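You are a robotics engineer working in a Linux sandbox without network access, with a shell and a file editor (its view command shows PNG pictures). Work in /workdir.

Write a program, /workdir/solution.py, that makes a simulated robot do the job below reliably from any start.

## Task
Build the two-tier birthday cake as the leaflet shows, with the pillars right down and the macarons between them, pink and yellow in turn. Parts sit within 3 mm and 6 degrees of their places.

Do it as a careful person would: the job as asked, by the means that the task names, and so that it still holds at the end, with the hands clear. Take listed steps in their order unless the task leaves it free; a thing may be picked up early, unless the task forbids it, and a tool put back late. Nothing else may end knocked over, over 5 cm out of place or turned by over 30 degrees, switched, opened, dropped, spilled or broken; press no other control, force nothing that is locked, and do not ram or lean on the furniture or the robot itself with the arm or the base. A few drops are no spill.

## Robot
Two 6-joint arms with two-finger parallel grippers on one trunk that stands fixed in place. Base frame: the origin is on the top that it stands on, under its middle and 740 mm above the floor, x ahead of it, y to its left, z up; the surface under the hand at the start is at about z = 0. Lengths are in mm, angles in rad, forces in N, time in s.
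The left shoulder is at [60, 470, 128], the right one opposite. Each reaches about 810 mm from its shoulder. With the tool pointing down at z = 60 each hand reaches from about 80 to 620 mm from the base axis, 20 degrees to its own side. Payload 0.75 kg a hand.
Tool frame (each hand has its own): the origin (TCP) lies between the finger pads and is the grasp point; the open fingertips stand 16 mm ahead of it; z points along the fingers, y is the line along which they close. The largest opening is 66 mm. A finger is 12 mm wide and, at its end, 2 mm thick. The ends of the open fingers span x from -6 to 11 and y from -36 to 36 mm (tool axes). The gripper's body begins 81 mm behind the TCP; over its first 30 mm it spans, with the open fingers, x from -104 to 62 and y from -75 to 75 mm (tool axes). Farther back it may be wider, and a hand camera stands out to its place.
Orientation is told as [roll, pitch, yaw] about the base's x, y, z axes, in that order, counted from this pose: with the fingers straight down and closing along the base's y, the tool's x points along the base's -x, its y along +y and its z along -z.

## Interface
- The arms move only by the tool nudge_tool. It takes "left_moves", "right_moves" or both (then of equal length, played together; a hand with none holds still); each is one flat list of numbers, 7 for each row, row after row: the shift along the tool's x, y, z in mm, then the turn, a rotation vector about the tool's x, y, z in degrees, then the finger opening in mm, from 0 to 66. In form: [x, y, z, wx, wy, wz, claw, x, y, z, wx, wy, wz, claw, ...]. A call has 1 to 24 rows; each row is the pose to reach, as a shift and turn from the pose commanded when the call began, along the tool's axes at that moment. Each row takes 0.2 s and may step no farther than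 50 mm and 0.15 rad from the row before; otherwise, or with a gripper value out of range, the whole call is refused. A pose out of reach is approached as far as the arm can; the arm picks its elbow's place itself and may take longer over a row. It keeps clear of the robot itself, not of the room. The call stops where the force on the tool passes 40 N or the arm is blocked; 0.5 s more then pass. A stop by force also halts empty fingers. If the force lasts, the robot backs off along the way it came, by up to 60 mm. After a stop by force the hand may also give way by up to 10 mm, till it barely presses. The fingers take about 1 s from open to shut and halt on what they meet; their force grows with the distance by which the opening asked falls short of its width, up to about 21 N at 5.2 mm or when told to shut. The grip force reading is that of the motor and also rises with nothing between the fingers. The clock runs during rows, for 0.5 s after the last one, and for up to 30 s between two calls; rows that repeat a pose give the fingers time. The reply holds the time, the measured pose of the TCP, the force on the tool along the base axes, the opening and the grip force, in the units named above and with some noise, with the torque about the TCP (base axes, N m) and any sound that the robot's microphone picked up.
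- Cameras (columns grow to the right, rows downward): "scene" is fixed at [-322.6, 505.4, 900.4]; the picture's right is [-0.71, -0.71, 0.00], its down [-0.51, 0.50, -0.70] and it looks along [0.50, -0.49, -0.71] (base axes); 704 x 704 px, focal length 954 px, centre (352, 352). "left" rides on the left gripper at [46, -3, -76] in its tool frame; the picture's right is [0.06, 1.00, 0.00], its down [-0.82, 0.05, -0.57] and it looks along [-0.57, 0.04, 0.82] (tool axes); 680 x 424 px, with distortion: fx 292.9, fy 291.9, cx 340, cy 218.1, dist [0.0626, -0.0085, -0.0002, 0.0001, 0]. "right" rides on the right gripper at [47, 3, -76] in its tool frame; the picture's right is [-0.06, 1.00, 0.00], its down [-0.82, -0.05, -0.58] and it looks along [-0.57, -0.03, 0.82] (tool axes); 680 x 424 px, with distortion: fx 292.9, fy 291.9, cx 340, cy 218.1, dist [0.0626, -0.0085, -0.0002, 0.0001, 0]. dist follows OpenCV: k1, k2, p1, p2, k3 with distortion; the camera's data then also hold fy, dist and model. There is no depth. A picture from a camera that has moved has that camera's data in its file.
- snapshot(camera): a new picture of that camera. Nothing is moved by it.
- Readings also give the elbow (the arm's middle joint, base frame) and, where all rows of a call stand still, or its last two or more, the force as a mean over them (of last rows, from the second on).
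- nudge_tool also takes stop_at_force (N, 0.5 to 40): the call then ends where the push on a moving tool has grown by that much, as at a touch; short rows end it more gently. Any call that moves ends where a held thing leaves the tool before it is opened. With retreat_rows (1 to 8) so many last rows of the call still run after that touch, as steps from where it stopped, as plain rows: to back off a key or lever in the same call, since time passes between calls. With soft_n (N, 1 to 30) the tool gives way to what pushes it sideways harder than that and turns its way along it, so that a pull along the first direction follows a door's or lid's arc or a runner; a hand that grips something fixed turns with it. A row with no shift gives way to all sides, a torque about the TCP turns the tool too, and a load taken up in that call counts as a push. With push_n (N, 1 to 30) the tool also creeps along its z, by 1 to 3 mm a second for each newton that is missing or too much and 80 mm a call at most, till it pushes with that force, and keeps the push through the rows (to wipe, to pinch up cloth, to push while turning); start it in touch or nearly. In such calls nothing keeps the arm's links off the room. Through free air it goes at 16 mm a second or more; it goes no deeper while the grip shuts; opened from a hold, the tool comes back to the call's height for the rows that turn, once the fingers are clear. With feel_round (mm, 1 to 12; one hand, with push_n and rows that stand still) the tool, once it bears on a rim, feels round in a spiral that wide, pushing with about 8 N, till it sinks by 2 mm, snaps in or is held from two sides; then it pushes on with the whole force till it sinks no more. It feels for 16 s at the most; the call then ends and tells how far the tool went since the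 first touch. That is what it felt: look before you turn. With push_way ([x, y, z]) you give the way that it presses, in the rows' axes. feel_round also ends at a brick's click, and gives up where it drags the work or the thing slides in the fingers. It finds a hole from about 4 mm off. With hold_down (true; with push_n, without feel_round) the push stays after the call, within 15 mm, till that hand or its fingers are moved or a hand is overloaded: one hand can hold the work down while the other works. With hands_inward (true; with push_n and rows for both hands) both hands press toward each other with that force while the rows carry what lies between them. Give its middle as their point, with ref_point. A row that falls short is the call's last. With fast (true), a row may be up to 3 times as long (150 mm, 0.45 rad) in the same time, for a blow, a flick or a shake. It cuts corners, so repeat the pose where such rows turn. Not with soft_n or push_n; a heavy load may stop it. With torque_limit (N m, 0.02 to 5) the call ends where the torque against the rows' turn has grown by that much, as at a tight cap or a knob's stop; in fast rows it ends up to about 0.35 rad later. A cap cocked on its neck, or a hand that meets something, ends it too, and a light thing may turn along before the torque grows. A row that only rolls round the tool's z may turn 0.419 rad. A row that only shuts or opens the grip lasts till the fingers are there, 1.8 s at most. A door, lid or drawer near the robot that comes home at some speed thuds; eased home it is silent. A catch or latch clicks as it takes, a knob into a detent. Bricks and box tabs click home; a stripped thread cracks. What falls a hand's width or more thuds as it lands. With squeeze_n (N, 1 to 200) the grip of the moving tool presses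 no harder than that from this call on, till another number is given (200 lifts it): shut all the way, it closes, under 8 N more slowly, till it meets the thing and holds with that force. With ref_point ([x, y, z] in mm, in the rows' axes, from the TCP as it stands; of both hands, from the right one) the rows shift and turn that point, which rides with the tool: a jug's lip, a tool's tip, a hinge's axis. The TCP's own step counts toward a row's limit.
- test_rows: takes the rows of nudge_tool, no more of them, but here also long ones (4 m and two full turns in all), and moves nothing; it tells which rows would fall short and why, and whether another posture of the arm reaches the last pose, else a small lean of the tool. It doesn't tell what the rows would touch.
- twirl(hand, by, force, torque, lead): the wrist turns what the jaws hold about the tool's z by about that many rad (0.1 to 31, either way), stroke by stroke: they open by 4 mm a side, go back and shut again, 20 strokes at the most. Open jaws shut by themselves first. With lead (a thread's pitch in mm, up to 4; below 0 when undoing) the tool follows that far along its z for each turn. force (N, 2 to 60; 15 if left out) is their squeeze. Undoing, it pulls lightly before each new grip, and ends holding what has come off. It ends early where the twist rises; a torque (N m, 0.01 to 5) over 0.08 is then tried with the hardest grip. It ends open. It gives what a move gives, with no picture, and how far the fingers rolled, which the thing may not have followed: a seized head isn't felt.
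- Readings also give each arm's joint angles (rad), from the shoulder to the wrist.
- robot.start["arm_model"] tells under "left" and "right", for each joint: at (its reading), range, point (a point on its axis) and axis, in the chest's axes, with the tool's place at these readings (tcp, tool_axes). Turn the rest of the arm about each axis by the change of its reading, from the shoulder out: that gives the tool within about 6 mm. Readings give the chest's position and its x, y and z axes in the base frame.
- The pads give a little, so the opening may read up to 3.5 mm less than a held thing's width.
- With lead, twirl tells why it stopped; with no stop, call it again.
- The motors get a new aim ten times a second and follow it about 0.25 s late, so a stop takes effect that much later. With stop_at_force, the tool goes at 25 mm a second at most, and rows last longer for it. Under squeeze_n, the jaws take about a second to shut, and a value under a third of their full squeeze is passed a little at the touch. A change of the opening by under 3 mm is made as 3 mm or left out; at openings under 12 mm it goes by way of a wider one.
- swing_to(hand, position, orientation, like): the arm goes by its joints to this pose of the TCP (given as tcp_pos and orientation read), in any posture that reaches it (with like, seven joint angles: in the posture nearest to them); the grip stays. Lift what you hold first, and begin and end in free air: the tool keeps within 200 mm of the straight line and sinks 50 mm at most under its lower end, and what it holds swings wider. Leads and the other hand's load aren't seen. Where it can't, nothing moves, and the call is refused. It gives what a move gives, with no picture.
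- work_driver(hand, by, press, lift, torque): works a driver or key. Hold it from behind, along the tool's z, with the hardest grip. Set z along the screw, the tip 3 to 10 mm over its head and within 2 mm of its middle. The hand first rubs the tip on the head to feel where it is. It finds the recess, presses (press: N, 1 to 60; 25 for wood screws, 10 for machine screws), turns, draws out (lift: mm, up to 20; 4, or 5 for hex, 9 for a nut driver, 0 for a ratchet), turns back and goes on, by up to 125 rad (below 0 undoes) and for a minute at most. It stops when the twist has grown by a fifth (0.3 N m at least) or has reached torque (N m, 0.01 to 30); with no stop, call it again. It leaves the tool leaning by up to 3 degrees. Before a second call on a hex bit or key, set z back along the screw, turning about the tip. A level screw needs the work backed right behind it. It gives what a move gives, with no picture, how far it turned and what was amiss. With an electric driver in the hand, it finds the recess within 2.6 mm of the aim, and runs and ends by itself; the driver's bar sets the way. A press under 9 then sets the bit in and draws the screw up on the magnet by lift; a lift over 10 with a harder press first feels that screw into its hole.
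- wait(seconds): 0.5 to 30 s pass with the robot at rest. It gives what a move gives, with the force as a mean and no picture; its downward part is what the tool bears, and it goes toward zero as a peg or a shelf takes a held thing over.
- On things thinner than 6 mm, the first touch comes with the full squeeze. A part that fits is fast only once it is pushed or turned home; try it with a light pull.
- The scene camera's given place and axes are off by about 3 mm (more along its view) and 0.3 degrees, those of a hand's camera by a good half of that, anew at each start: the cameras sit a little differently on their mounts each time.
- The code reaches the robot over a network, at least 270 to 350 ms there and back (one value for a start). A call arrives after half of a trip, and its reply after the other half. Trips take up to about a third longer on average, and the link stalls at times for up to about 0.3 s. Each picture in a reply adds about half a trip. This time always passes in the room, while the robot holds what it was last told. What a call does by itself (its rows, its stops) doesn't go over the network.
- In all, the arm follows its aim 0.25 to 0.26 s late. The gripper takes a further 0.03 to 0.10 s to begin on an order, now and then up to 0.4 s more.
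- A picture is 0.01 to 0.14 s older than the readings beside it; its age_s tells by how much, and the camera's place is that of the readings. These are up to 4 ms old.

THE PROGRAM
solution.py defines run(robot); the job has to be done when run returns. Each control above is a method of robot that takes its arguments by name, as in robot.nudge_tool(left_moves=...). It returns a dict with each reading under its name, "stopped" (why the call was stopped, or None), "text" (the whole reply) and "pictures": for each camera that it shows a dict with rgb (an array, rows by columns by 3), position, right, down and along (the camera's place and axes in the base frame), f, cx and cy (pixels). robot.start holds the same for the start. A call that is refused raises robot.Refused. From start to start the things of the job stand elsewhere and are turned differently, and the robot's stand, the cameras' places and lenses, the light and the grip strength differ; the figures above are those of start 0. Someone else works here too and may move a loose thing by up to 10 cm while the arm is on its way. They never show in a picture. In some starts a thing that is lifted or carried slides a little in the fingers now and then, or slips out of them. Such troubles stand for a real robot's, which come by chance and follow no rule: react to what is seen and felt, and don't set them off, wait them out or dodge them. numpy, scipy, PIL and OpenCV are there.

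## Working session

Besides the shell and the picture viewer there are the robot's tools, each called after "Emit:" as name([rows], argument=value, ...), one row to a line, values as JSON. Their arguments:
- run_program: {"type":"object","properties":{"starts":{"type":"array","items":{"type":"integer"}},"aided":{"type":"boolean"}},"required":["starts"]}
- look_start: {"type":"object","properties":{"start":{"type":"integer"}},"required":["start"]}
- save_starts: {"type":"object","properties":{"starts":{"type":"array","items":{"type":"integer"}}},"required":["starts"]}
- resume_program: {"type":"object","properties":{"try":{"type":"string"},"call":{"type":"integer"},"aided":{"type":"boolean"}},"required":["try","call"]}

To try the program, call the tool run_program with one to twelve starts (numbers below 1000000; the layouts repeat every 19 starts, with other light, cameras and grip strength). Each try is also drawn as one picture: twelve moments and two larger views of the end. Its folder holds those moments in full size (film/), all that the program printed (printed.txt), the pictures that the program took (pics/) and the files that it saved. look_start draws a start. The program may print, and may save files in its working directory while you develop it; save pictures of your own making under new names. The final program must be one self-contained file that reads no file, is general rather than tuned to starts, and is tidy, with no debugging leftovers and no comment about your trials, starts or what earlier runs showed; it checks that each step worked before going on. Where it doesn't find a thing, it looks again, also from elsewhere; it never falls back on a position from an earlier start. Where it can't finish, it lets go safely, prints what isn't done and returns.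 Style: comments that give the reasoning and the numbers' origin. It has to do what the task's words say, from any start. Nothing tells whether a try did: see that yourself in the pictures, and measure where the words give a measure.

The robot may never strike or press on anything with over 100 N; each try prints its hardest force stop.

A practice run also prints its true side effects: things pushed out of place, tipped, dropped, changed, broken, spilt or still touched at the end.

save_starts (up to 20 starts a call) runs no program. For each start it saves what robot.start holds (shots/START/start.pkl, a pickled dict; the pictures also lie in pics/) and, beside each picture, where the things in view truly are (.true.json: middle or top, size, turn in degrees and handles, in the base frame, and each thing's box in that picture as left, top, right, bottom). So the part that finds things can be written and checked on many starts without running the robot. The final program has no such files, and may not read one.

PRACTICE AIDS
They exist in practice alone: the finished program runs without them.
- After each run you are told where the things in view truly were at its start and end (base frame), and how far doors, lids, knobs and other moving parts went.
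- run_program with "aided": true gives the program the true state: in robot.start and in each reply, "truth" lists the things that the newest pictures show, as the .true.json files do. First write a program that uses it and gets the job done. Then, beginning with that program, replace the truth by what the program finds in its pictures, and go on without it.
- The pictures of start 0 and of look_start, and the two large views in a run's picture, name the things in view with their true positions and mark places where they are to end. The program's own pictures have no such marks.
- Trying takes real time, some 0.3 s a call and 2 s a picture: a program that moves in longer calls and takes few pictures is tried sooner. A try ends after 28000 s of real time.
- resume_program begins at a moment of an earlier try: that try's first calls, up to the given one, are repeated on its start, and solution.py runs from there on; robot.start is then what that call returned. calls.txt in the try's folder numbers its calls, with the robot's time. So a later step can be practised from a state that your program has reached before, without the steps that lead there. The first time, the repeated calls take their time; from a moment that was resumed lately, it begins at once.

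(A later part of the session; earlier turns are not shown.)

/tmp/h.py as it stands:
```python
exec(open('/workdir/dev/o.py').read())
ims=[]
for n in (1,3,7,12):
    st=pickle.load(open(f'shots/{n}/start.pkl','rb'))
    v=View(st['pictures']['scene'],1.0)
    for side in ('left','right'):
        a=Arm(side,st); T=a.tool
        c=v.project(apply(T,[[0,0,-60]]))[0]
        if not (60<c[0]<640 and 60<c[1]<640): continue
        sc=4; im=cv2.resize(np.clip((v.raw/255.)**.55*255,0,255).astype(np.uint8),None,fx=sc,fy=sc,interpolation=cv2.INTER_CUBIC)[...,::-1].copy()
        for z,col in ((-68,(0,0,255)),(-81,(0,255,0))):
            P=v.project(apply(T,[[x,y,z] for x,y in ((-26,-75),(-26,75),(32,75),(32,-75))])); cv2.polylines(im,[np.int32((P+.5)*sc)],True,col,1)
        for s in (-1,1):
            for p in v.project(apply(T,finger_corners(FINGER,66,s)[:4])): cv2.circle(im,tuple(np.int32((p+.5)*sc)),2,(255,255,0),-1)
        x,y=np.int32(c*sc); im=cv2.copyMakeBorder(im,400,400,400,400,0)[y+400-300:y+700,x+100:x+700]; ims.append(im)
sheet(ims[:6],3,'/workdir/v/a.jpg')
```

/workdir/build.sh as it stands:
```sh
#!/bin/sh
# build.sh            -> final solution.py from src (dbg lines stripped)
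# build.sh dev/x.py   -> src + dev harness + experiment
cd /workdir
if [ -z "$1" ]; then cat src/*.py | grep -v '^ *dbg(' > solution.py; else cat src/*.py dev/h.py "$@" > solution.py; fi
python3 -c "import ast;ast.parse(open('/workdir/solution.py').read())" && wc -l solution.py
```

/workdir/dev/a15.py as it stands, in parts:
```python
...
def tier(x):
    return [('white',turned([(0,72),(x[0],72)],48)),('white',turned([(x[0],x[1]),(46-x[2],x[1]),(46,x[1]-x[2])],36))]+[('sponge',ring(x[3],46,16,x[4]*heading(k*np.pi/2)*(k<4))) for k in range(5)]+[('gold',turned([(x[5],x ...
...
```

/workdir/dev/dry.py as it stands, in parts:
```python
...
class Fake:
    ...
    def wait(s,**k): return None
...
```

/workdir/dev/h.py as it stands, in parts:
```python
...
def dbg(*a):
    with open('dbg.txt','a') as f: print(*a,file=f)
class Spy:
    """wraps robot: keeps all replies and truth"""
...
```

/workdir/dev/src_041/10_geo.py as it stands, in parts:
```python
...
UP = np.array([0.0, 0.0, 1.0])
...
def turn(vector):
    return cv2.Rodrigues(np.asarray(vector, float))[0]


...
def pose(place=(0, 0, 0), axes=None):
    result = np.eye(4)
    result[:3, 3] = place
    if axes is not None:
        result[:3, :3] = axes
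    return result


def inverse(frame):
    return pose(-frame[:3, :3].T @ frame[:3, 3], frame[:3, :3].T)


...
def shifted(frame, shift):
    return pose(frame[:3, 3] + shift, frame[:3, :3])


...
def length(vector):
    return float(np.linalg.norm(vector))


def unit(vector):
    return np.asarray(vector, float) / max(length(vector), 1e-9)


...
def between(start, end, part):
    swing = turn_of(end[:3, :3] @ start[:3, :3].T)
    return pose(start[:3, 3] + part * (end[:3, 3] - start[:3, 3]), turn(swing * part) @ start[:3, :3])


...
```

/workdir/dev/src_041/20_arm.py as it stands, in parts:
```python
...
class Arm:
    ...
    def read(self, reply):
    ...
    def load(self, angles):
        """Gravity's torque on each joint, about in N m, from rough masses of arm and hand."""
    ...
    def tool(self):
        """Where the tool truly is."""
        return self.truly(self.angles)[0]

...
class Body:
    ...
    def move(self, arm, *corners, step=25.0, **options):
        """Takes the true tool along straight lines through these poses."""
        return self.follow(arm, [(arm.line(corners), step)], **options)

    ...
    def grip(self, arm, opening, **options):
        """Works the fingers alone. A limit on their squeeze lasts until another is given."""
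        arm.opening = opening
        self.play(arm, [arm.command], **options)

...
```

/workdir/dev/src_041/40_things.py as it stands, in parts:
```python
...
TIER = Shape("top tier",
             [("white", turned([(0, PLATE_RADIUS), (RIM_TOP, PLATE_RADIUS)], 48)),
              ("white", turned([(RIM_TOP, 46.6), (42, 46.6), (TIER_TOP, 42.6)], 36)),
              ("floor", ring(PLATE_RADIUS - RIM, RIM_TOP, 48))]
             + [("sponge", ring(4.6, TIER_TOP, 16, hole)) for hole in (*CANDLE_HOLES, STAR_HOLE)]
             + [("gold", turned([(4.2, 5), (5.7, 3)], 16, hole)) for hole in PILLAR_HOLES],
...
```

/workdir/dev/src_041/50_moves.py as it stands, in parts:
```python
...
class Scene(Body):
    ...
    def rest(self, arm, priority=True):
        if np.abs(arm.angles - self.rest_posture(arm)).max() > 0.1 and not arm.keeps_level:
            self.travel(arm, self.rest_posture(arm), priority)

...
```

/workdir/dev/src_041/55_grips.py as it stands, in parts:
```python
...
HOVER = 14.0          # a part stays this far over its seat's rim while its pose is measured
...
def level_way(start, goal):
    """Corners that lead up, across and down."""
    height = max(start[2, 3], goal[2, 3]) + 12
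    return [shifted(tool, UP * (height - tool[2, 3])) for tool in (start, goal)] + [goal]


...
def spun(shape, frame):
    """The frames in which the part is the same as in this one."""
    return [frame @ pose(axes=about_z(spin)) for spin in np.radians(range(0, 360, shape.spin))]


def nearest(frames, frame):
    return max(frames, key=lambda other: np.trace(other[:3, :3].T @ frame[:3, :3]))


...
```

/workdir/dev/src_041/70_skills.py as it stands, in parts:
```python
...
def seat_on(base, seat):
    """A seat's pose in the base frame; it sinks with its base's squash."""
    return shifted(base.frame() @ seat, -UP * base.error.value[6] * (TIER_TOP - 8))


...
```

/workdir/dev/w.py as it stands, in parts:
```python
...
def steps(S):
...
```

```bash
cd /workdir; cat > dev/e24.py <<'E'
STEP_MM=float('4'); SQ=None; PARTS=16
def run(robot):
    R=Spy(robot); S,views,things,_=load('/workdir/runs/041_start78/rec070.pkl'); S.robot=R; R.n=351
    arm=S.right; tier=S.tier
    take=S.take
    def logged(reply):
        t=R.truth.get('small white cake',[{}])[0]; out=take(reply)
        c=np.array(t.get('centre'))-arm.tool[:3,3]; a=np.radians(t.get('tilt')); f,u=length(c[:2]),c[2]
        dbg('REPLY',R.n,reply['time_s'],'tcp',reply['right_tcp_pos'],'gap',reply['right_opening'],'gf',reply['right_gripper_force'],'tier',t.get('centre'),t.get('tilt'),'rim %.1f %.1f'%(f-72*np.cos(a)-14*np.sin(a),u+72*np.sin(a)-14*np.cos(a)),reply['stopped'])
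        return out
    S.take=logged
    try:
        step=S.steps[8]; base=S.cake; seat=step.seat
        frame=nearest(spun(TIER,seat_on(base,seat)),tier.frame()); seat=seat@inverse(seat_on(base,seat))@frame
        goal=shifted(seat_on(base,seat),UP*(TIER.spike+HOVER))@inverse(tier.local)
        way=level_way(arm.tool,goal)
        if SQ: S.grip(arm,0,squeeze_n=SQ)
        S.move(arm,way[0],step=STEP_MM)
        for k in range(1,PARTS*5//8):
            S.move(arm,between(way[0],way[1],k/PARTS),step=STEP_MM)
            if arm.read_gap>17: break
        S.take(R.wait(seconds=1))
    except Exception: dbg(traceback.format_exc()); print(traceback.format_exc()[-500:])
E
./build.sh dev/e24.py
```

```text
2283 solution.py
```

Emit:
resume_program(try="041_start78", call=351, aided=true)

```text
start 78: the program ran to its end; ended at 727 s after 11 calls; force stops 0; side effects: tc upper is still touched; picture: runs/043_start78/film.png
truly, at the start (base frame, mm): large blue cake middle [292.0, -92.0, 35.0], turned 86.0 degrees; white cake pillar middle [302.0, 218.0, 59.0], turned -84.0 degrees; white cake pillar middle [307.0, 174.0, 59.0], turned -84.0 degrees; white cake pillar middle [312.0, 129.0, 59.0], turned -84.0 degrees; white cake pillar middle [317.0, 84.0, 59.0], turned -84.0 degrees; pink macaron middle [260.0, -258.0, 11.0], turned -117.0 degrees; yellow macaron middle [357.0, -297.0, 11.0], turned -61.0 degrees; pink macaron middle [197.0, -382.0, 11.0], turned -125.0 degrees; yellow macaron middle [281.0, -448.0, 11.0], turned -112.0 degrees; small white cake middle [380.0, -386.0, 69.0], turned -110.0 degrees; red candle middle [406.0, 129.0, 45.0], turned -86.0 degrees; red candle middle [409.0, 89.0, 45.0], turned -86.0 degrees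; gold star topper middle [491.0, -70.0, 6.0], turned 39.0 degrees; pillar block middle [309.0, 151.0, 18.0], turned -84.0 degrees; candle block middle [404.0, 169.0, 13.0], turned -86.0 degrees; steel riser ring middle [380.0, -386.0, 25.0], turned -110.0 degrees
truly, at the end (base frame, mm): large blue cake middle [292.0, -92.0, 35.0], turned 86.0 degrees; white cake pillar middle [329.0, -134.0, 67.0], turned -19.0 degrees; white cake pillar middle [334.0, -55.0, 67.0], turned -49.0 degrees; white cake pillar middle [256.0, -49.0, 67.0], turned -124.0 degrees; pink macaron middle [297.0, -19.0, 81.0], turned -167.0 degrees; yellow macaron middle [221.0, -86.0, 81.0], turned 33.0 degrees; pink macaron middle [287.0, -163.0, 81.0], turned 81.0 degrees; yellow macaron middle [364.0, -96.0, 81.0], turned -39.0 degrees; small white cake middle [361.0, -227.0, 166.0], turned -129.0 degrees; red candle middle [398.0, 249.0, 45.0], turned -86.0 degrees; red candle middle [401.0, 209.0, 45.0], turned -86.0 degrees; red candle middle [406.0, 129.0, 45.0], turned -86.0 degrees; red candle middle [409.0, 89.0, 45.0], turned -86.0 degrees; gold star topper middle [491.0, -70.0, 6.0], turned 39.0 degrees; steel riser ring middle [381.0, -388.0, 25.0], turned -109.0 degrees; pillar block middle [308.0, 152.0, 18.0], turned -84.0 degrees
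```

```bash
cd /workdir; grep -h REPLY runs/043_start78/dbg.txt | cut -c1-300
```

```text
REPLY 352 702.9 tcp [368.1, -445.2, 148.3] gap 12.2 gf 7.2 tier [383.0, -389.0, 164.0] 6 rim -6.4 -2.4 None
REPLY 353 705.4 tcp [362.3, -426.1, 150.6] gap 12.2 gf 6.5 tier [376.0, -370.0, 167.0] 6 rim -6.8 -1.7 None
REPLY 354 707.7 tcp [358.0, -407.1, 150.4] gap 12.2 gf 6.6 tier [372.0, -351.0, 167.0] 5 rim -6.8 -2.6 None
REPLY 355 710.0 tcp [351.9, -389.4, 150.2] gap 12.2 gf 7.0 tier [365.0, -333.0, 167.0] 5 rim -6.9 -2.4 None
REPLY 356 712.3 tcp [347.6, -370.6, 150.4] gap 12.2 gf 6.5 tier [360.0, -314.0, 169.0] 4 rim -6.6 -1.8 None
REPLY 357 714.6 tcp [341.4, -352.2, 151.2] gap 12.2 gf 6.8 tier [354.0, -296.0, 170.0] 4 rim -7.3 -1.6 None
REPLY 358 717.5 tcp [336.7, -333.5, 150.9] gap 12.7 gf 6.2 tier [348.0, -276.0, 169.0] 5 rim -6.4 -1.0 None
REPLY 359 719.8 tcp [333.9, -317.3, 150.9] gap 12.7 gf 5.9 tier [346.0, -260.0, 170.0] 4 rim -6.6 -1.3 None
REPLY 360 722.3 tcp [327.4, -297.4, 151.2] gap 13.5 gf 6.2 tier [358.0, -242.0, 168.0] 6 rim -9.2 -1.1 None
REPLY 361 724.7 tcp [323.8, -280.8, 151.2] gap 14.3 gf 6.5 tier [361.0, -228.0, 168.0] 7 rim -10.8 0.1 None
REPLY 362 726.7 tcp [322.2, -278.7, 151.1] gap 14.9 gf 6.6 tier [361.0, -227.0, 166.0] 9 rim -11.8 0.8 None
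```

```bash
cd /workdir; cat > dev/e24.py <<'E'
PLAN=[(4,None),(4,None),(6,None),(6,None),(8,None),(8,None),(10,None),(10,None),(14,None),(14,None)]
def run(robot):
    R=Spy(robot); S,views,things,_=load('/workdir/runs/041_start78/rec070.pkl'); S.robot=R; R.n=351
    arm=S.right; tier=S.tier
    take=S.take
    def logged(reply):
        t=R.truth.get('small white cake',[{}])[0]; out=take(reply)
        c=np.array(t.get('centre'))-arm.tool[:3,3]; a=np.radians(t.get('tilt')); f,u=length(c[:2]),c[2]
        dbg('REPLY',R.n,reply['time_s'],'tcp',reply['right_tcp_pos'],'gap',reply['right_opening'],'gf',reply['right_gripper_force'],'tier',t.get('centre'),t.get('tilt'),t.get('yaw'),'rim %.1f %.1f'%(f-72*np.cos(a)-14*np.sin(a),u+72*np.sin(a)-14*np.cos(a)),reply['stopped'])
        return out
    S.take=logged
    try:
        step=S.steps[8]; base=S.cake; seat=step.seat
        frame=nearest(spun(TIER,seat_on(base,seat)),tier.frame()); seat=seat@inverse(seat_on(base,seat))@frame
        goal=shifted(seat_on(base,seat),UP*(TIER.spike+HOVER))@inverse(tier.local)
        way=level_way(arm.tool,goal)
        S.rest(S.left,priority=False)
        S.move(arm,way[0],step=4)
        for k,(mm,sq) in enumerate(PLAN):
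            dbg('REPLY -- step',mm,sq)
            if sq: S.grip(arm,0,squeeze_n=sq)
            S.move(arm,between(way[0],way[1],0.55*(1-k%2)),step=mm)
            if arm.read_gap>17: break
    except Exception: dbg(traceback.format_exc()); print(traceback.format_exc()[-500:])
E
./build.sh dev/e24.py
```

```text
2284 solution.py
```

Emit:
resume_program(try="041_start78", call=351, aided=true)

```text
start 78: the program ran to its end; ended at 752 s after 11 calls; force stops 0; side effects: tc upper is still touched; picture: runs/044_start78/film.png
truly, at the start (base frame, mm): large blue cake middle [292.0, -92.0, 35.0], turned 86.0 degrees; white cake pillar middle [302.0, 218.0, 59.0], turned -84.0 degrees; white cake pillar middle [307.0, 174.0, 59.0], turned -84.0 degrees; white cake pillar middle [312.0, 129.0, 59.0], turned -84.0 degrees; white cake pillar middle [317.0, 84.0, 59.0], turned -84.0 degrees; pink macaron middle [260.0, -258.0, 11.0], turned -117.0 degrees; yellow macaron middle [357.0, -297.0, 11.0], turned -61.0 degrees; pink macaron middle [197.0, -382.0, 11.0], turned -125.0 degrees; yellow macaron middle [281.0, -448.0, 11.0], turned -112.0 degrees; small white cake middle [380.0, -386.0, 69.0], turned -110.0 degrees; red candle middle [406.0, 129.0, 45.0], turned -86.0 degrees; red candle middle [409.0, 89.0, 45.0], turned -86.0 degrees; gold star topper middle [491.0, -70.0, 6.0], turned 39.0 degrees; pillar block middle [309.0, 151.0, 18.0], turned -84.0 degrees; candle block middle [404.0, 169.0, 13.0], turned -86.0 degrees; steel riser ring middle [380.0, -386.0, 25.0], turned -110.0 degrees
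truly, at the end (base frame, mm): large blue cake middle [292.0, -92.0, 35.0], turned 86.0 degrees; white cake pillar middle [329.0, -134.0, 67.0], turned -19.0 degrees; white cake pillar middle [250.0, -128.0, 67.0], turned -79.0 degrees; white cake pillar middle [334.0, -55.0, 67.0], turned -49.0 degrees; white cake pillar middle [256.0, -49.0, 67.0], turned -124.0 degrees; pink macaron middle [297.0, -19.0, 81.0], turned -167.0 degrees; yellow macaron middle [221.0, -86.0, 81.0], turned 33.0 degrees; pink macaron middle [287.0, -163.0, 81.0], turned 81.0 degrees; yellow macaron middle [364.0, -96.0, 81.0], turned -39.0 degrees; small white cake middle [332.0, -219.0, 147.0], turned -103.0 degrees; red candle middle [398.0, 249.0, 45.0], turned -86.0 degrees; red candle middle [401.0, 209.0, 45.0], turned -86.0 degrees; red candle middle [406.0, 129.0, 45.0], turned -86.0 degrees; red candle middle [409.0, 89.0, 45.0], turned -86.0 degrees; gold star topper middle [491.0, -70.0, 6.0], turned 39.0 degrees; steel riser ring middle [381.0, -388.0, 25.0], turned -109.0 degrees
```

```bash
cd /workdir; grep -h REPLY runs/044_start78/dbg.txt | cut -c1-300
```

```text
REPLY 352 703.3 tcp [366.2, -444.6, 87.0] gap 12.2 gf 7.3 tier [382.0, -389.0, 101.0] 5 -110.0 rim -6.8 -3.2 None
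REPLY 353 708.0 tcp [367.7, -445.0, 148.6] gap 12.2 gf 6.9 tier [382.0, -389.0, 165.0] 6 -110.0 rim -6.7 -1.7 None
REPLY -- step 4 None
REPLY 354 713.5 tcp [344.1, -360.6, 149.0] gap 12.2 gf 7.1 tier [356.0, -304.0, 167.0] 4 -106.0 rim -6.9 -2.4 None
REPLY 355 719.3 tcp [322.2, -283.0, 150.0] gap 12.7 gf 6.2 tier [332.0, -225.0, 169.0] 4 -101.0 rim -6.5 -1.5 None
REPLY -- step 4 None
REPLY 356 724.7 tcp [345.1, -365.0, 147.3] gap 12.7 gf 6.7 tier [358.0, -308.0, 163.0] 6 -106.0 rim -6.8 -2.1 None
REPLY 357 730.1 tcp [367.7, -444.7, 148.0] gap 15.9 gf 5.7 tier [383.0, -384.0, 148.0] 19 -111.0 rim -1.6 -1.5 None
REPLY -- step 6 None
REPLY 358 734.3 tcp [342.7, -359.1, 148.0] gap 15.9 gf 5.3 tier [356.0, -297.0, 150.0] 18 -106.0 rim -1.5 -0.5 None
REPLY 359 738.2 tcp [321.9, -282.9, 149.0] gap 15.9 gf 5.9 tier [332.0, -219.0, 154.0] 16 -102.0 rim -0.9 -0.1 None
REPLY -- step 6 None
REPLY 360 742.1 tcp [344.7, -365.7, 148.0] gap 15.9 gf 6.0 tier [358.0, -303.0, 150.0] 18 -107.0 rim -0.8 -0.5 None
REPLY 361 746.1 tcp [367.5, -444.5, 149.1] gap 15.9 gf 5.7 tier [383.0, -384.0, 149.0] 19 -111.0 rim -1.8 -1.6 None
REPLY -- step 8 None
REPLY 362 752.0 tcp [322.5, -282.3, 149.6] gap 17.8 gf 7.3 tier [332.0, -219.0, 147.0] 23 -103.0 rim -0.0 1.2 None
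```

```bash
cd /workdir; for d in runs/041_* runs/035_* runs/033_* runs/034_*; do echo $d SL $(grep -c SLIPPED $d/dbg.txt) $(awk '/^PICK/{p=$2} /SLIPPED/{getline; getline; print p, $2,$3,$4,$5 ";"}' $d/dbg.txt | tr '\n' ' ' | cut -c1-250); done; sed -n 20,75p src/40_things.py; sed -n 1,/^def\ lifting/p src/55_grips.py
```

```text
runs/041_start76 SL 0
runs/041_start78 SL 0
runs/041_start80 SL 0
runs/041_start82 SL 0
runs/041_start83 SL 0
runs/041_start85 SL 0
runs/041_start86 SL 0
runs/041_start88 SL 1 yellow [-2.2 -2.04 -0.11] [;
runs/041_start90 SL 0
runs/041_start92 SL 0
runs/041_start93 SL 0
runs/041_start94 SL 0
runs/035_start57 SL 0
runs/035_start58 SL 0
runs/035_start59 SL 2 tier [-1.03 7.06 -1.16] [-10.47; tier [-0.09 0.15 0.03] [-1.85;
runs/035_start60 SL 0
runs/035_start61 SL 0
runs/035_start62 SL 1 tier [2.9 2.27 2.02] [-22.21;
runs/035_start63 SL 0
runs/035_start64 SL 0
runs/035_start65 SL 0
runs/035_start68 SL 0
runs/035_start70 SL 2 tier [ 0.15 -0.86 0.37]; candle [ 6.11 -1.76 0.91];
runs/035_start72 SL 0
runs/033_start39 SL 3 yellow [-1.03 -2.19 -0.52] [17.17; yellow [ 1.62 -9.89 1.8; tier [-0.15 0.25 0.39] [-5.44;
runs/033_start44 SL 0
runs/033_start45 SL 0
runs/033_start47 SL 0
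runs/033_start48 SL 0
runs/033_start50 SL 3 pink [8.55 4.31 2.87] [; pink [-8.04 -3.38 -2.99] [; pink [-4.12 -2.08 3.3 ];
runs/033_start51 SL 1 tier [-3.44 -2.42 -0.83] [-10.33;
runs/033_start52 SL 2 tier [-0.03 1.79 -0.34] [-4.41; tier [3.63 0.28 0.39] [-0.14;
runs/033_start54 SL 1 tier [-0.42 0.96 0.86] [-7.3;
runs/033_start56 SL 1 tier [-1.12 -0.06 0.55] [-4.02;
runs/034_start51 SL 0
    """A solid to keep clear of: its pose, and the half sides, rounding and half height of a prism."""
    return seat @ pose([0, 0, (low + high) / 2]), (half_x, half_y, rounding, (high - low) / 2)


def cuboid(half_x, half_y, low, high):
    return np.array(list(itertools.product((-half_x, half_x), (-half_y, half_y), (low, high))), float)


class Shape:
    """What a kind of thing looks like (pieces), what it is sought by (marks) and what room it takes (solids).

    Its whereabouts are a place, how far from that it can be, and within how many degrees it can be turned.
    """

    def __init__(self, name, pieces, solids, **measures):
        self.name, self.pieces, self.solids = name, pieces, solids
        self.marks, self.whereabouts = pieces, ([0, 0, 0], np.inf, 360)
        vars(self).update(measures)


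def star_points():
    """The five points of the star, whose middle is 95.3 mm up the stick; they stand 20.7 mm out."""
    corners = ((20.7, 0), (10.5, np.pi / 5), (10.5, -np.pi / 5), (0.1, np.pi))
    return [("gold", np.array([(radius * np.sin(way + offset), side, 95.3 + radius * np.cos(way + offset))
                               for side in (-3.3, 3.3) for radius, offset in corners]))
            for way in np.arange(5) * 2 * np.pi / 5]


CAKE = Shape("large cake",
             [("blue", turned([(11, 94.8), (64, 95.0), (68.2, 93.3), (CAKE_TOP, 89.0)], 72))]
             + [("sponge", ring(7.5, CAKE_TOP, 24, hole)) for hole in PILLAR_HOLES],
             [drum(96, 0, CAKE_TOP), drum(118, 0, 12)], spin=90)
RISER = Shape("riser", [], [drum(39, 0, RISER_TOP)])

# Of the parts: each is the same again after a turn of `spin` degrees about its z. It goes `spike`
# deep into its seat, and is `width` thick where it is gripped.
TIER = Shape("top tier",
             [("white", turned([(0, PLATE_RADIUS), (RIM_TOP, PLATE_RADIUS)], 48)),
              ("white", turned([(RIM_TOP, 46.6), (42, 46.6), (TIER_TOP, 42.6)], 36)),
              ("floor", ring(PLATE_RADIUS - RIM, RIM_TOP, 48))]
             + [("sponge", ring(4.6, TIER_TOP, 16, hole)) for hole in (*CANDLE_HOLES, STAR_HOLE)]
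             + [("gold", turned([(4.2, 5), (5.7, 3)], 16, hole)) for hole in PILLAR_HOLES],
             [drum(46.6, 0, TIER_TOP), drum(PLATE_RADIUS, -8, RIM_TOP)],
             spin=90, spike=8.0, width=RIM_TOP, long=TIER_TOP)
TIER.marks = TIER.pieces[1:2] + TIER.pieces[3:]       # the plate's floor is as grey as the work top
SHELLS = [(MACARON_HEIGHT / 2 + side * height, radius) for side in (-1, 1) for height, radius in ((5.2, 17.8), (8.8, 15.6), (10.5, 11))]
MACARONS = {colour: Shape(colour + " macaron", [(colour, turned(SHELLS, 24))],
                          [drum(18, 0, MACARON_HEIGHT)], spin=15, spike=0.0, width=35.6, long=MACARON_HEIGHT)
            for colour in ("pink", "yellow")}

# A rod's frame is at its tip, z along it; it may be gripped at the heights `holds`. Lying down, its
# axis is at the heights `lying` at both ends.
PILLAR = Shape("pillar",
               [("white", turned([(58, 7.9), (107, 7.9), (110, 5.3)], 20)),
                ("white", turned([(0, 3.4), (6, 6.15), (58, 6.15)], 20))],
               [drum(8, 58, 110), drum(6.1, 0, 58)],
# ------------------------------------------------------------------------------------------------
# Choosing how to hold a part. A grip is the tool's pose in the part's frame.
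# ------------------------------------------------------------------------------------------------

HOVER = 14.0          # a part stays this far over its seat's rim while its pose is measured
STAND_OFF = 45.0      # the fingers come in, and go out, along their own line for this way
LOOK_OFF = 100.0      # from this far back they pass over anything that may have been put there
PLAY = 10.0           # how much wider than a part the fingers open next to other things
RIM_IN_HAND = np.array([PAD[0], 0, -2.4])      # 19 mm deep: the upper finger ends 4.6 mm from the cake
OPEN_FOR_PLATE, OFF_THE_PLATE = 27.0, 26.0
ENOUGH_GAP = 10.0     # more clearance than this earns a grip nothing more


def pinch(point, axes):
    return pose(point - axes @ PAD, axes)


def rod_grips(shape):
    """Where the fingers meet nothing but the stretch of the rod that they hold."""
    room = Room([Thing(shape, pose(1000 * UP))])
    grips = [pinch(UP * height, tool_axes(np.radians(spin), np.radians(lean)))
             for height in shape.holds for spin in ((0, 90, 81, 99, 72, 108) if shape is STAR else (0,))
             for lean in (-90, -75, -60, -45, 0, 15, 30, 45, 58, 67, 75, 82, 90, 105)]
    return [grip for grip in grips if room.gap(moved(shifted(grip, 1000 * UP), hand_balls(shape.width + 4))) > 1.2]


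def lowest_finger(tool):
    return min(apply(tool, finger_corners(FINGER_ROOM[:1], 20, side))[:, 2].min() for side in (-1, 1))


def macaron_grips():
    """The fingers' ends at the lower shell, 5 mm up, so that they stay off the cake."""
    grips = [pinch(UP * 12, tool_axes(0, np.radians(lean))) for lean in (-20, 0, 15, 30, 42)]
    return [backed(grip, (5 - lowest_finger(grip)) / -grip[2, 2]) for grip in grips]


def plate_grips():
    """From the side, between two sockets: one finger under the plate, the other on its rim.

    The tier is soft. Pinching the upright rim would bear its weight on a lever of a few mm and crush
    it; this way the lever is the depth of the grip, and the fingers press with about 7 N.
    """
    grips = []
    for way, roll in itertools.product(np.radians((0, -15, 15)), (1, -1)):
        ahead = heading(way)
        axes = np.transpose([roll * np.cross(UP, ahead), roll * UP, ahead])
        grips.append(pose(UP * RIM_TOP / 2 - ahead * (PLATE_RADIUS - RIM / 2) - axes @ RIM_IN_HAND, axes))
    return grips


def lifting(level):
```

```bash
cd /workdir; python3 - <<'E'
s=open('dev/e24.py').read()
s=s.replace("PLAN=[(4,None),(4,None),(6,None),(6,None),(8,None),(8,None),(10,None),(10,None),(14,None),(14,None)]","PLAN=[(10,None)]*12; PITCH=12")
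s=s.replace("        S.move(arm,way[0],step=4)\n","""        def pitched(tool):
            ahead=unit(tool[:3,2]*[1,1,0]); now=np.arcsin(tool[2,2])
            return pose(tool[:3,3],turn(np.cross(ahead,UP)*(np.radians(PITCH)-now))@tool[:3,:3])
        S.move(arm,way[0],step=4)
        way=[pitched(w) for w in way]
        S.move(arm,way[0],step=4)
""")
open('dev/e24.py','w').write(s)
E
./build.sh dev/e24.py
```

```text
2289 solution.py
```

Emit:
resume_program(try="041_start78", call=351, aided=true)

```text
start 78: the program ran to its end; ended at 770 s after 15 calls; force stops 0; side effects: tc upper is still touched; picture: runs/045_start78/film.png
truly, at the start (base frame, mm): large blue cake middle [292.0, -92.0, 35.0], turned 86.0 degrees; white cake pillar middle [302.0, 218.0, 59.0], turned -84.0 degrees; white cake pillar middle [307.0, 174.0, 59.0], turned -84.0 degrees; white cake pillar middle [312.0, 129.0, 59.0], turned -84.0 degrees; white cake pillar middle [317.0, 84.0, 59.0], turned -84.0 degrees; pink macaron middle [260.0, -258.0, 11.0], turned -117.0 degrees; yellow macaron middle [357.0, -297.0, 11.0], turned -61.0 degrees; pink macaron middle [197.0, -382.0, 11.0], turned -125.0 degrees; yellow macaron middle [281.0, -448.0, 11.0], turned -112.0 degrees; small white cake middle [380.0, -386.0, 69.0], turned -110.0 degrees; red candle middle [406.0, 129.0, 45.0], turned -86.0 degrees; red candle middle [409.0, 89.0, 45.0], turned -86.0 degrees; gold star topper middle [491.0, -70.0, 6.0], turned 39.0 degrees; pillar block middle [309.0, 151.0, 18.0], turned -84.0 degrees; candle block middle [404.0, 169.0, 13.0], turned -86.0 degrees; steel riser ring middle [380.0, -386.0, 25.0], turned -110.0 degrees
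truly, at the end (base frame, mm): large blue cake middle [292.0, -92.0, 35.0], turned 86.0 degrees; white cake pillar middle [329.0, -134.0, 67.0], turned -19.0 degrees; white cake pillar middle [250.0, -128.0, 67.0], turned -79.0 degrees; white cake pillar middle [334.0, -55.0, 67.0], turned -49.0 degrees; white cake pillar middle [256.0, -49.0, 67.0], turned -124.0 degrees; pink macaron middle [297.0, -19.0, 81.0], turned -167.0 degrees; yellow macaron middle [221.0, -86.0, 81.0], turned 33.0 degrees; pink macaron middle [287.0, -163.0, 81.0], turned 81.0 degrees; yellow macaron middle [364.0, -96.0, 81.0], turned -39.0 degrees; small white cake middle [381.0, -391.0, 180.0], turned -110.0 degrees; red candle middle [398.0, 249.0, 45.0], turned -86.0 degrees; red candle middle [401.0, 209.0, 45.0], turned -86.0 degrees; red candle middle [406.0, 129.0, 45.0], turned -86.0 degrees; red candle middle [409.0, 89.0, 45.0], turned -86.0 degrees; gold star topper middle [491.0, -70.0, 6.0], turned 39.0 degrees; steel riser ring middle [381.0, -388.0, 25.0], turned -109.0 degrees
```

```bash
cd /workdir; grep -h REPLY runs/045_start78/dbg.txt | grep -v -- '-- step' | cut -c1-300; sed -i 's/PLAN=\[(10,None)\]\*12; PITCH=12/PLAN=[(10,5.5)]+[(10,None)]*11; PITCH=0/' dev/e24.py; ./build.sh dev/e24.py
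```

```text
REPLY 352 703.3 tcp [366.2, -444.6, 87.0] gap 12.2 gf 7.3 tier [382.0, -389.0, 101.0] 5 -110.0 rim -6.8 -3.2 None
REPLY 353 708.0 tcp [367.6, -444.9, 148.7] gap 12.2 gf 6.9 tier [382.0, -389.0, 165.0] 6 -110.0 rim -6.8 -1.7 None
REPLY 354 712.7 tcp [368.0, -442.1, 150.3] gap 12.2 gf 7.2 tier [383.0, -392.0, 180.0] 7 -110.0 rim -10.5 14.5 None
REPLY 355 717.4 tcp [321.9, -280.8, 151.1] gap 12.7 gf 7.0 tier [333.0, -227.0, 179.0] 6 -102.0 rim -9.5 11.7 None
REPLY 356 722.2 tcp [367.9, -441.5, 150.1] gap 12.7 gf 6.6 tier [382.0, -390.0, 178.0] 6 -110.0 rim -9.1 11.4 None
REPLY 357 726.9 tcp [321.9, -281.1, 151.2] gap 12.7 gf 6.9 tier [333.0, -227.0, 180.0] 6 -102.0 rim -9.2 12.6 None
REPLY 358 731.6 tcp [367.1, -442.2, 151.0] gap 12.7 gf 6.6 tier [381.0, -391.0, 179.0] 6 -110.0 rim -9.4 11.5 None
REPLY 359 736.3 tcp [321.8, -281.1, 152.0] gap 12.7 gf 6.7 tier [333.0, -227.0, 180.0] 6 -102.0 rim -9.2 11.8 None
REPLY 360 741.0 tcp [367.8, -442.3, 150.7] gap 12.7 gf 6.8 tier [382.0, -391.0, 179.0] 6 -110.0 rim -9.3 11.8 None
REPLY 361 745.8 tcp [322.5, -281.2, 152.4] gap 12.7 gf 6.5 tier [333.0, -227.0, 181.0] 6 -102.0 rim -9.0 12.3 None
REPLY 362 750.5 tcp [367.3, -442.6, 151.8] gap 12.7 gf 6.8 tier [382.0, -391.0, 180.0] 6 -110.0 rim -9.0 11.6 None
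REPLY 363 755.3 tcp [321.7, -281.5, 152.5] gap 12.7 gf 6.3 tier [332.0, -228.0, 181.0] 6 -102.0 rim -9.7 12.2 None
REPLY 364 760.0 tcp [368.6, -441.6, 151.3] gap 12.7 gf 6.2 tier [383.0, -391.0, 180.0] 6 -110.0 rim -9.9 12.2 None
REPLY 365 764.8 tcp [321.9, -281.0, 152.8] gap 12.7 gf 6.2 tier [333.0, -227.0, 181.0] 6 -102.0 rim -9.3 11.9 None
REPLY 366 769.5 tcp [366.7, -442.2, 151.9] gap 12.7 gf 6.2 tier [381.0, -391.0, 180.0] 6 -110.0 rim -9.4 11.6 None
2289 solution.py
```

Emit:
resume_program(try="041_start78", call=351, aided=true)

```text
start 78: the program ran to its end; ended at 768 s after 16 calls; force stops 0; side effects: tc upper is still touched; picture: runs/046_start78/film.png
truly, at the start (base frame, mm): large blue cake middle [292.0, -92.0, 35.0], turned 86.0 degrees; white cake pillar middle [302.0, 218.0, 59.0], turned -84.0 degrees; white cake pillar middle [307.0, 174.0, 59.0], turned -84.0 degrees; white cake pillar middle [312.0, 129.0, 59.0], turned -84.0 degrees; white cake pillar middle [317.0, 84.0, 59.0], turned -84.0 degrees; pink macaron middle [260.0, -258.0, 11.0], turned -117.0 degrees; yellow macaron middle [357.0, -297.0, 11.0], turned -61.0 degrees; pink macaron middle [197.0, -382.0, 11.0], turned -125.0 degrees; yellow macaron middle [281.0, -448.0, 11.0], turned -112.0 degrees; small white cake middle [380.0, -386.0, 69.0], turned -110.0 degrees; red candle middle [406.0, 129.0, 45.0], turned -86.0 degrees; red candle middle [409.0, 89.0, 45.0], turned -86.0 degrees; gold star topper middle [491.0, -70.0, 6.0], turned 39.0 degrees; pillar block middle [309.0, 151.0, 18.0], turned -84.0 degrees; candle block middle [404.0, 169.0, 13.0], turned -86.0 degrees; steel riser ring middle [380.0, -386.0, 25.0], turned -110.0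 degrees
truly, at the end (base frame, mm): large blue cake middle [292.0, -92.0, 35.0], turned 86.0 degrees; white cake pillar middle [329.0, -134.0, 67.0], turned -19.0 degrees; white cake pillar middle [250.0, -128.0, 67.0], turned -79.0 degrees; white cake pillar middle [334.0, -55.0, 67.0], turned -49.0 degrees; white cake pillar middle [256.0, -49.0, 67.0], turned -124.0 degrees; pink macaron middle [297.0, -19.0, 81.0], turned -167.0 degrees; yellow macaron middle [221.0, -86.0, 81.0], turned 33.0 degrees; pink macaron middle [287.0, -163.0, 81.0], turned 81.0 degrees; yellow macaron middle [364.0, -96.0, 81.0], turned -39.0 degrees; small white cake middle [382.0, -389.0, 167.0], turned -110.0 degrees; red candle middle [398.0, 249.0, 45.0], turned -86.0 degrees; red candle middle [401.0, 209.0, 45.0], turned -86.0 degrees; red candle middle [406.0, 129.0, 45.0], turned -86.0 degrees; red candle middle [409.0, 89.0, 45.0], turned -86.0 degrees; gold star topper middle [491.0, -70.0, 6.0], turned 39.0 degrees; steel riser ring middle [381.0, -388.0, 25.0], turned -109.0 degrees
```

```bash
cd /workdir; grep -h REPLY runs/046_start78/dbg.txt | grep -v -- '-- step' | cut -c1-300
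```

```text
REPLY 352 703.3 tcp [366.2, -444.6, 87.0] gap 12.2 gf 7.3 tier [382.0, -389.0, 101.0] 5 -110.0 rim -6.8 -3.2 None
REPLY 353 708.0 tcp [367.8, -445.0, 148.4] gap 12.2 gf 6.9 tier [382.0, -389.0, 164.0] 6 -110.0 rim -6.7 -2.5 None
REPLY 354 709.7 tcp [367.4, -444.1, 150.9] gap 12.2 gf 7.2 tier [382.0, -388.0, 168.0] 5 -110.0 rim -6.4 -2.2 None
REPLY 355 710.8 tcp [367.3, -444.0, 151.1] gap 12.2 gf 7.5 tier [382.0, -388.0, 168.0] 5 -110.0 rim -6.5 -2.4 None
REPLY 356 715.5 tcp [322.7, -283.0, 148.5] gap 12.2 gf 6.5 tier [333.0, -225.0, 166.0] 5 -102.0 rim -7.0 -2.0 None
REPLY 357 720.2 tcp [367.6, -444.2, 147.9] gap 12.2 gf 7.4 tier [382.0, -389.0, 164.0] 5 -110.0 rim -7.3 -3.1 None
REPLY 358 725.0 tcp [322.1, -283.2, 149.1] gap 12.2 gf 6.5 tier [332.0, -225.0, 167.0] 5 -102.0 rim -6.9 -1.7 None
REPLY 359 729.8 tcp [367.4, -443.9, 148.8] gap 12.2 gf 6.2 tier [382.0, -388.0, 165.0] 5 -110.0 rim -6.5 -3.1 None
REPLY 360 734.5 tcp [322.4, -282.8, 149.7] gap 12.2 gf 7.2 tier [332.0, -225.0, 167.0] 5 -101.0 rim -7.2 -2.3 None
REPLY 361 739.2 tcp [368.3, -444.7, 149.1] gap 12.2 gf 7.4 tier [382.0, -389.0, 166.0] 5 -110.0 rim -6.7 -2.4 None
REPLY 362 744.0 tcp [323.1, -283.4, 150.3] gap 12.2 gf 6.9 tier [333.0, -225.0, 168.0] 5 -102.0 rim -6.6 -1.9 None
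REPLY 363 748.6 tcp [367.3, -444.0, 149.9] gap 12.2 gf 6.8 tier [382.0, -389.0, 166.0] 5 -110.0 rim -7.5 -3.2 None
REPLY 364 753.4 tcp [323.5, -283.2, 149.8] gap 12.2 gf 6.6 tier [333.0, -225.0, 168.0] 5 -102.0 rim -6.7 -1.4 None
REPLY 365 758.3 tcp [366.9, -444.6, 150.3] gap 12.2 gf 7.4 tier [381.0, -389.0, 167.0] 5 -110.0 rim -6.8 -2.6 None
REPLY 366 763.0 tcp [322.1, -282.9, 150.5] gap 12.2 gf 6.9 tier [332.0, -225.0, 168.0] 5 -101.0 rim -7.2 -2.1 None
REPLY 367 767.7 tcp [367.8, -444.4, 150.6] gap 12.2 gf 7.3 tier [382.0, -389.0, 167.0] 5 -110.0 rim -7.0 -2.9 None
```

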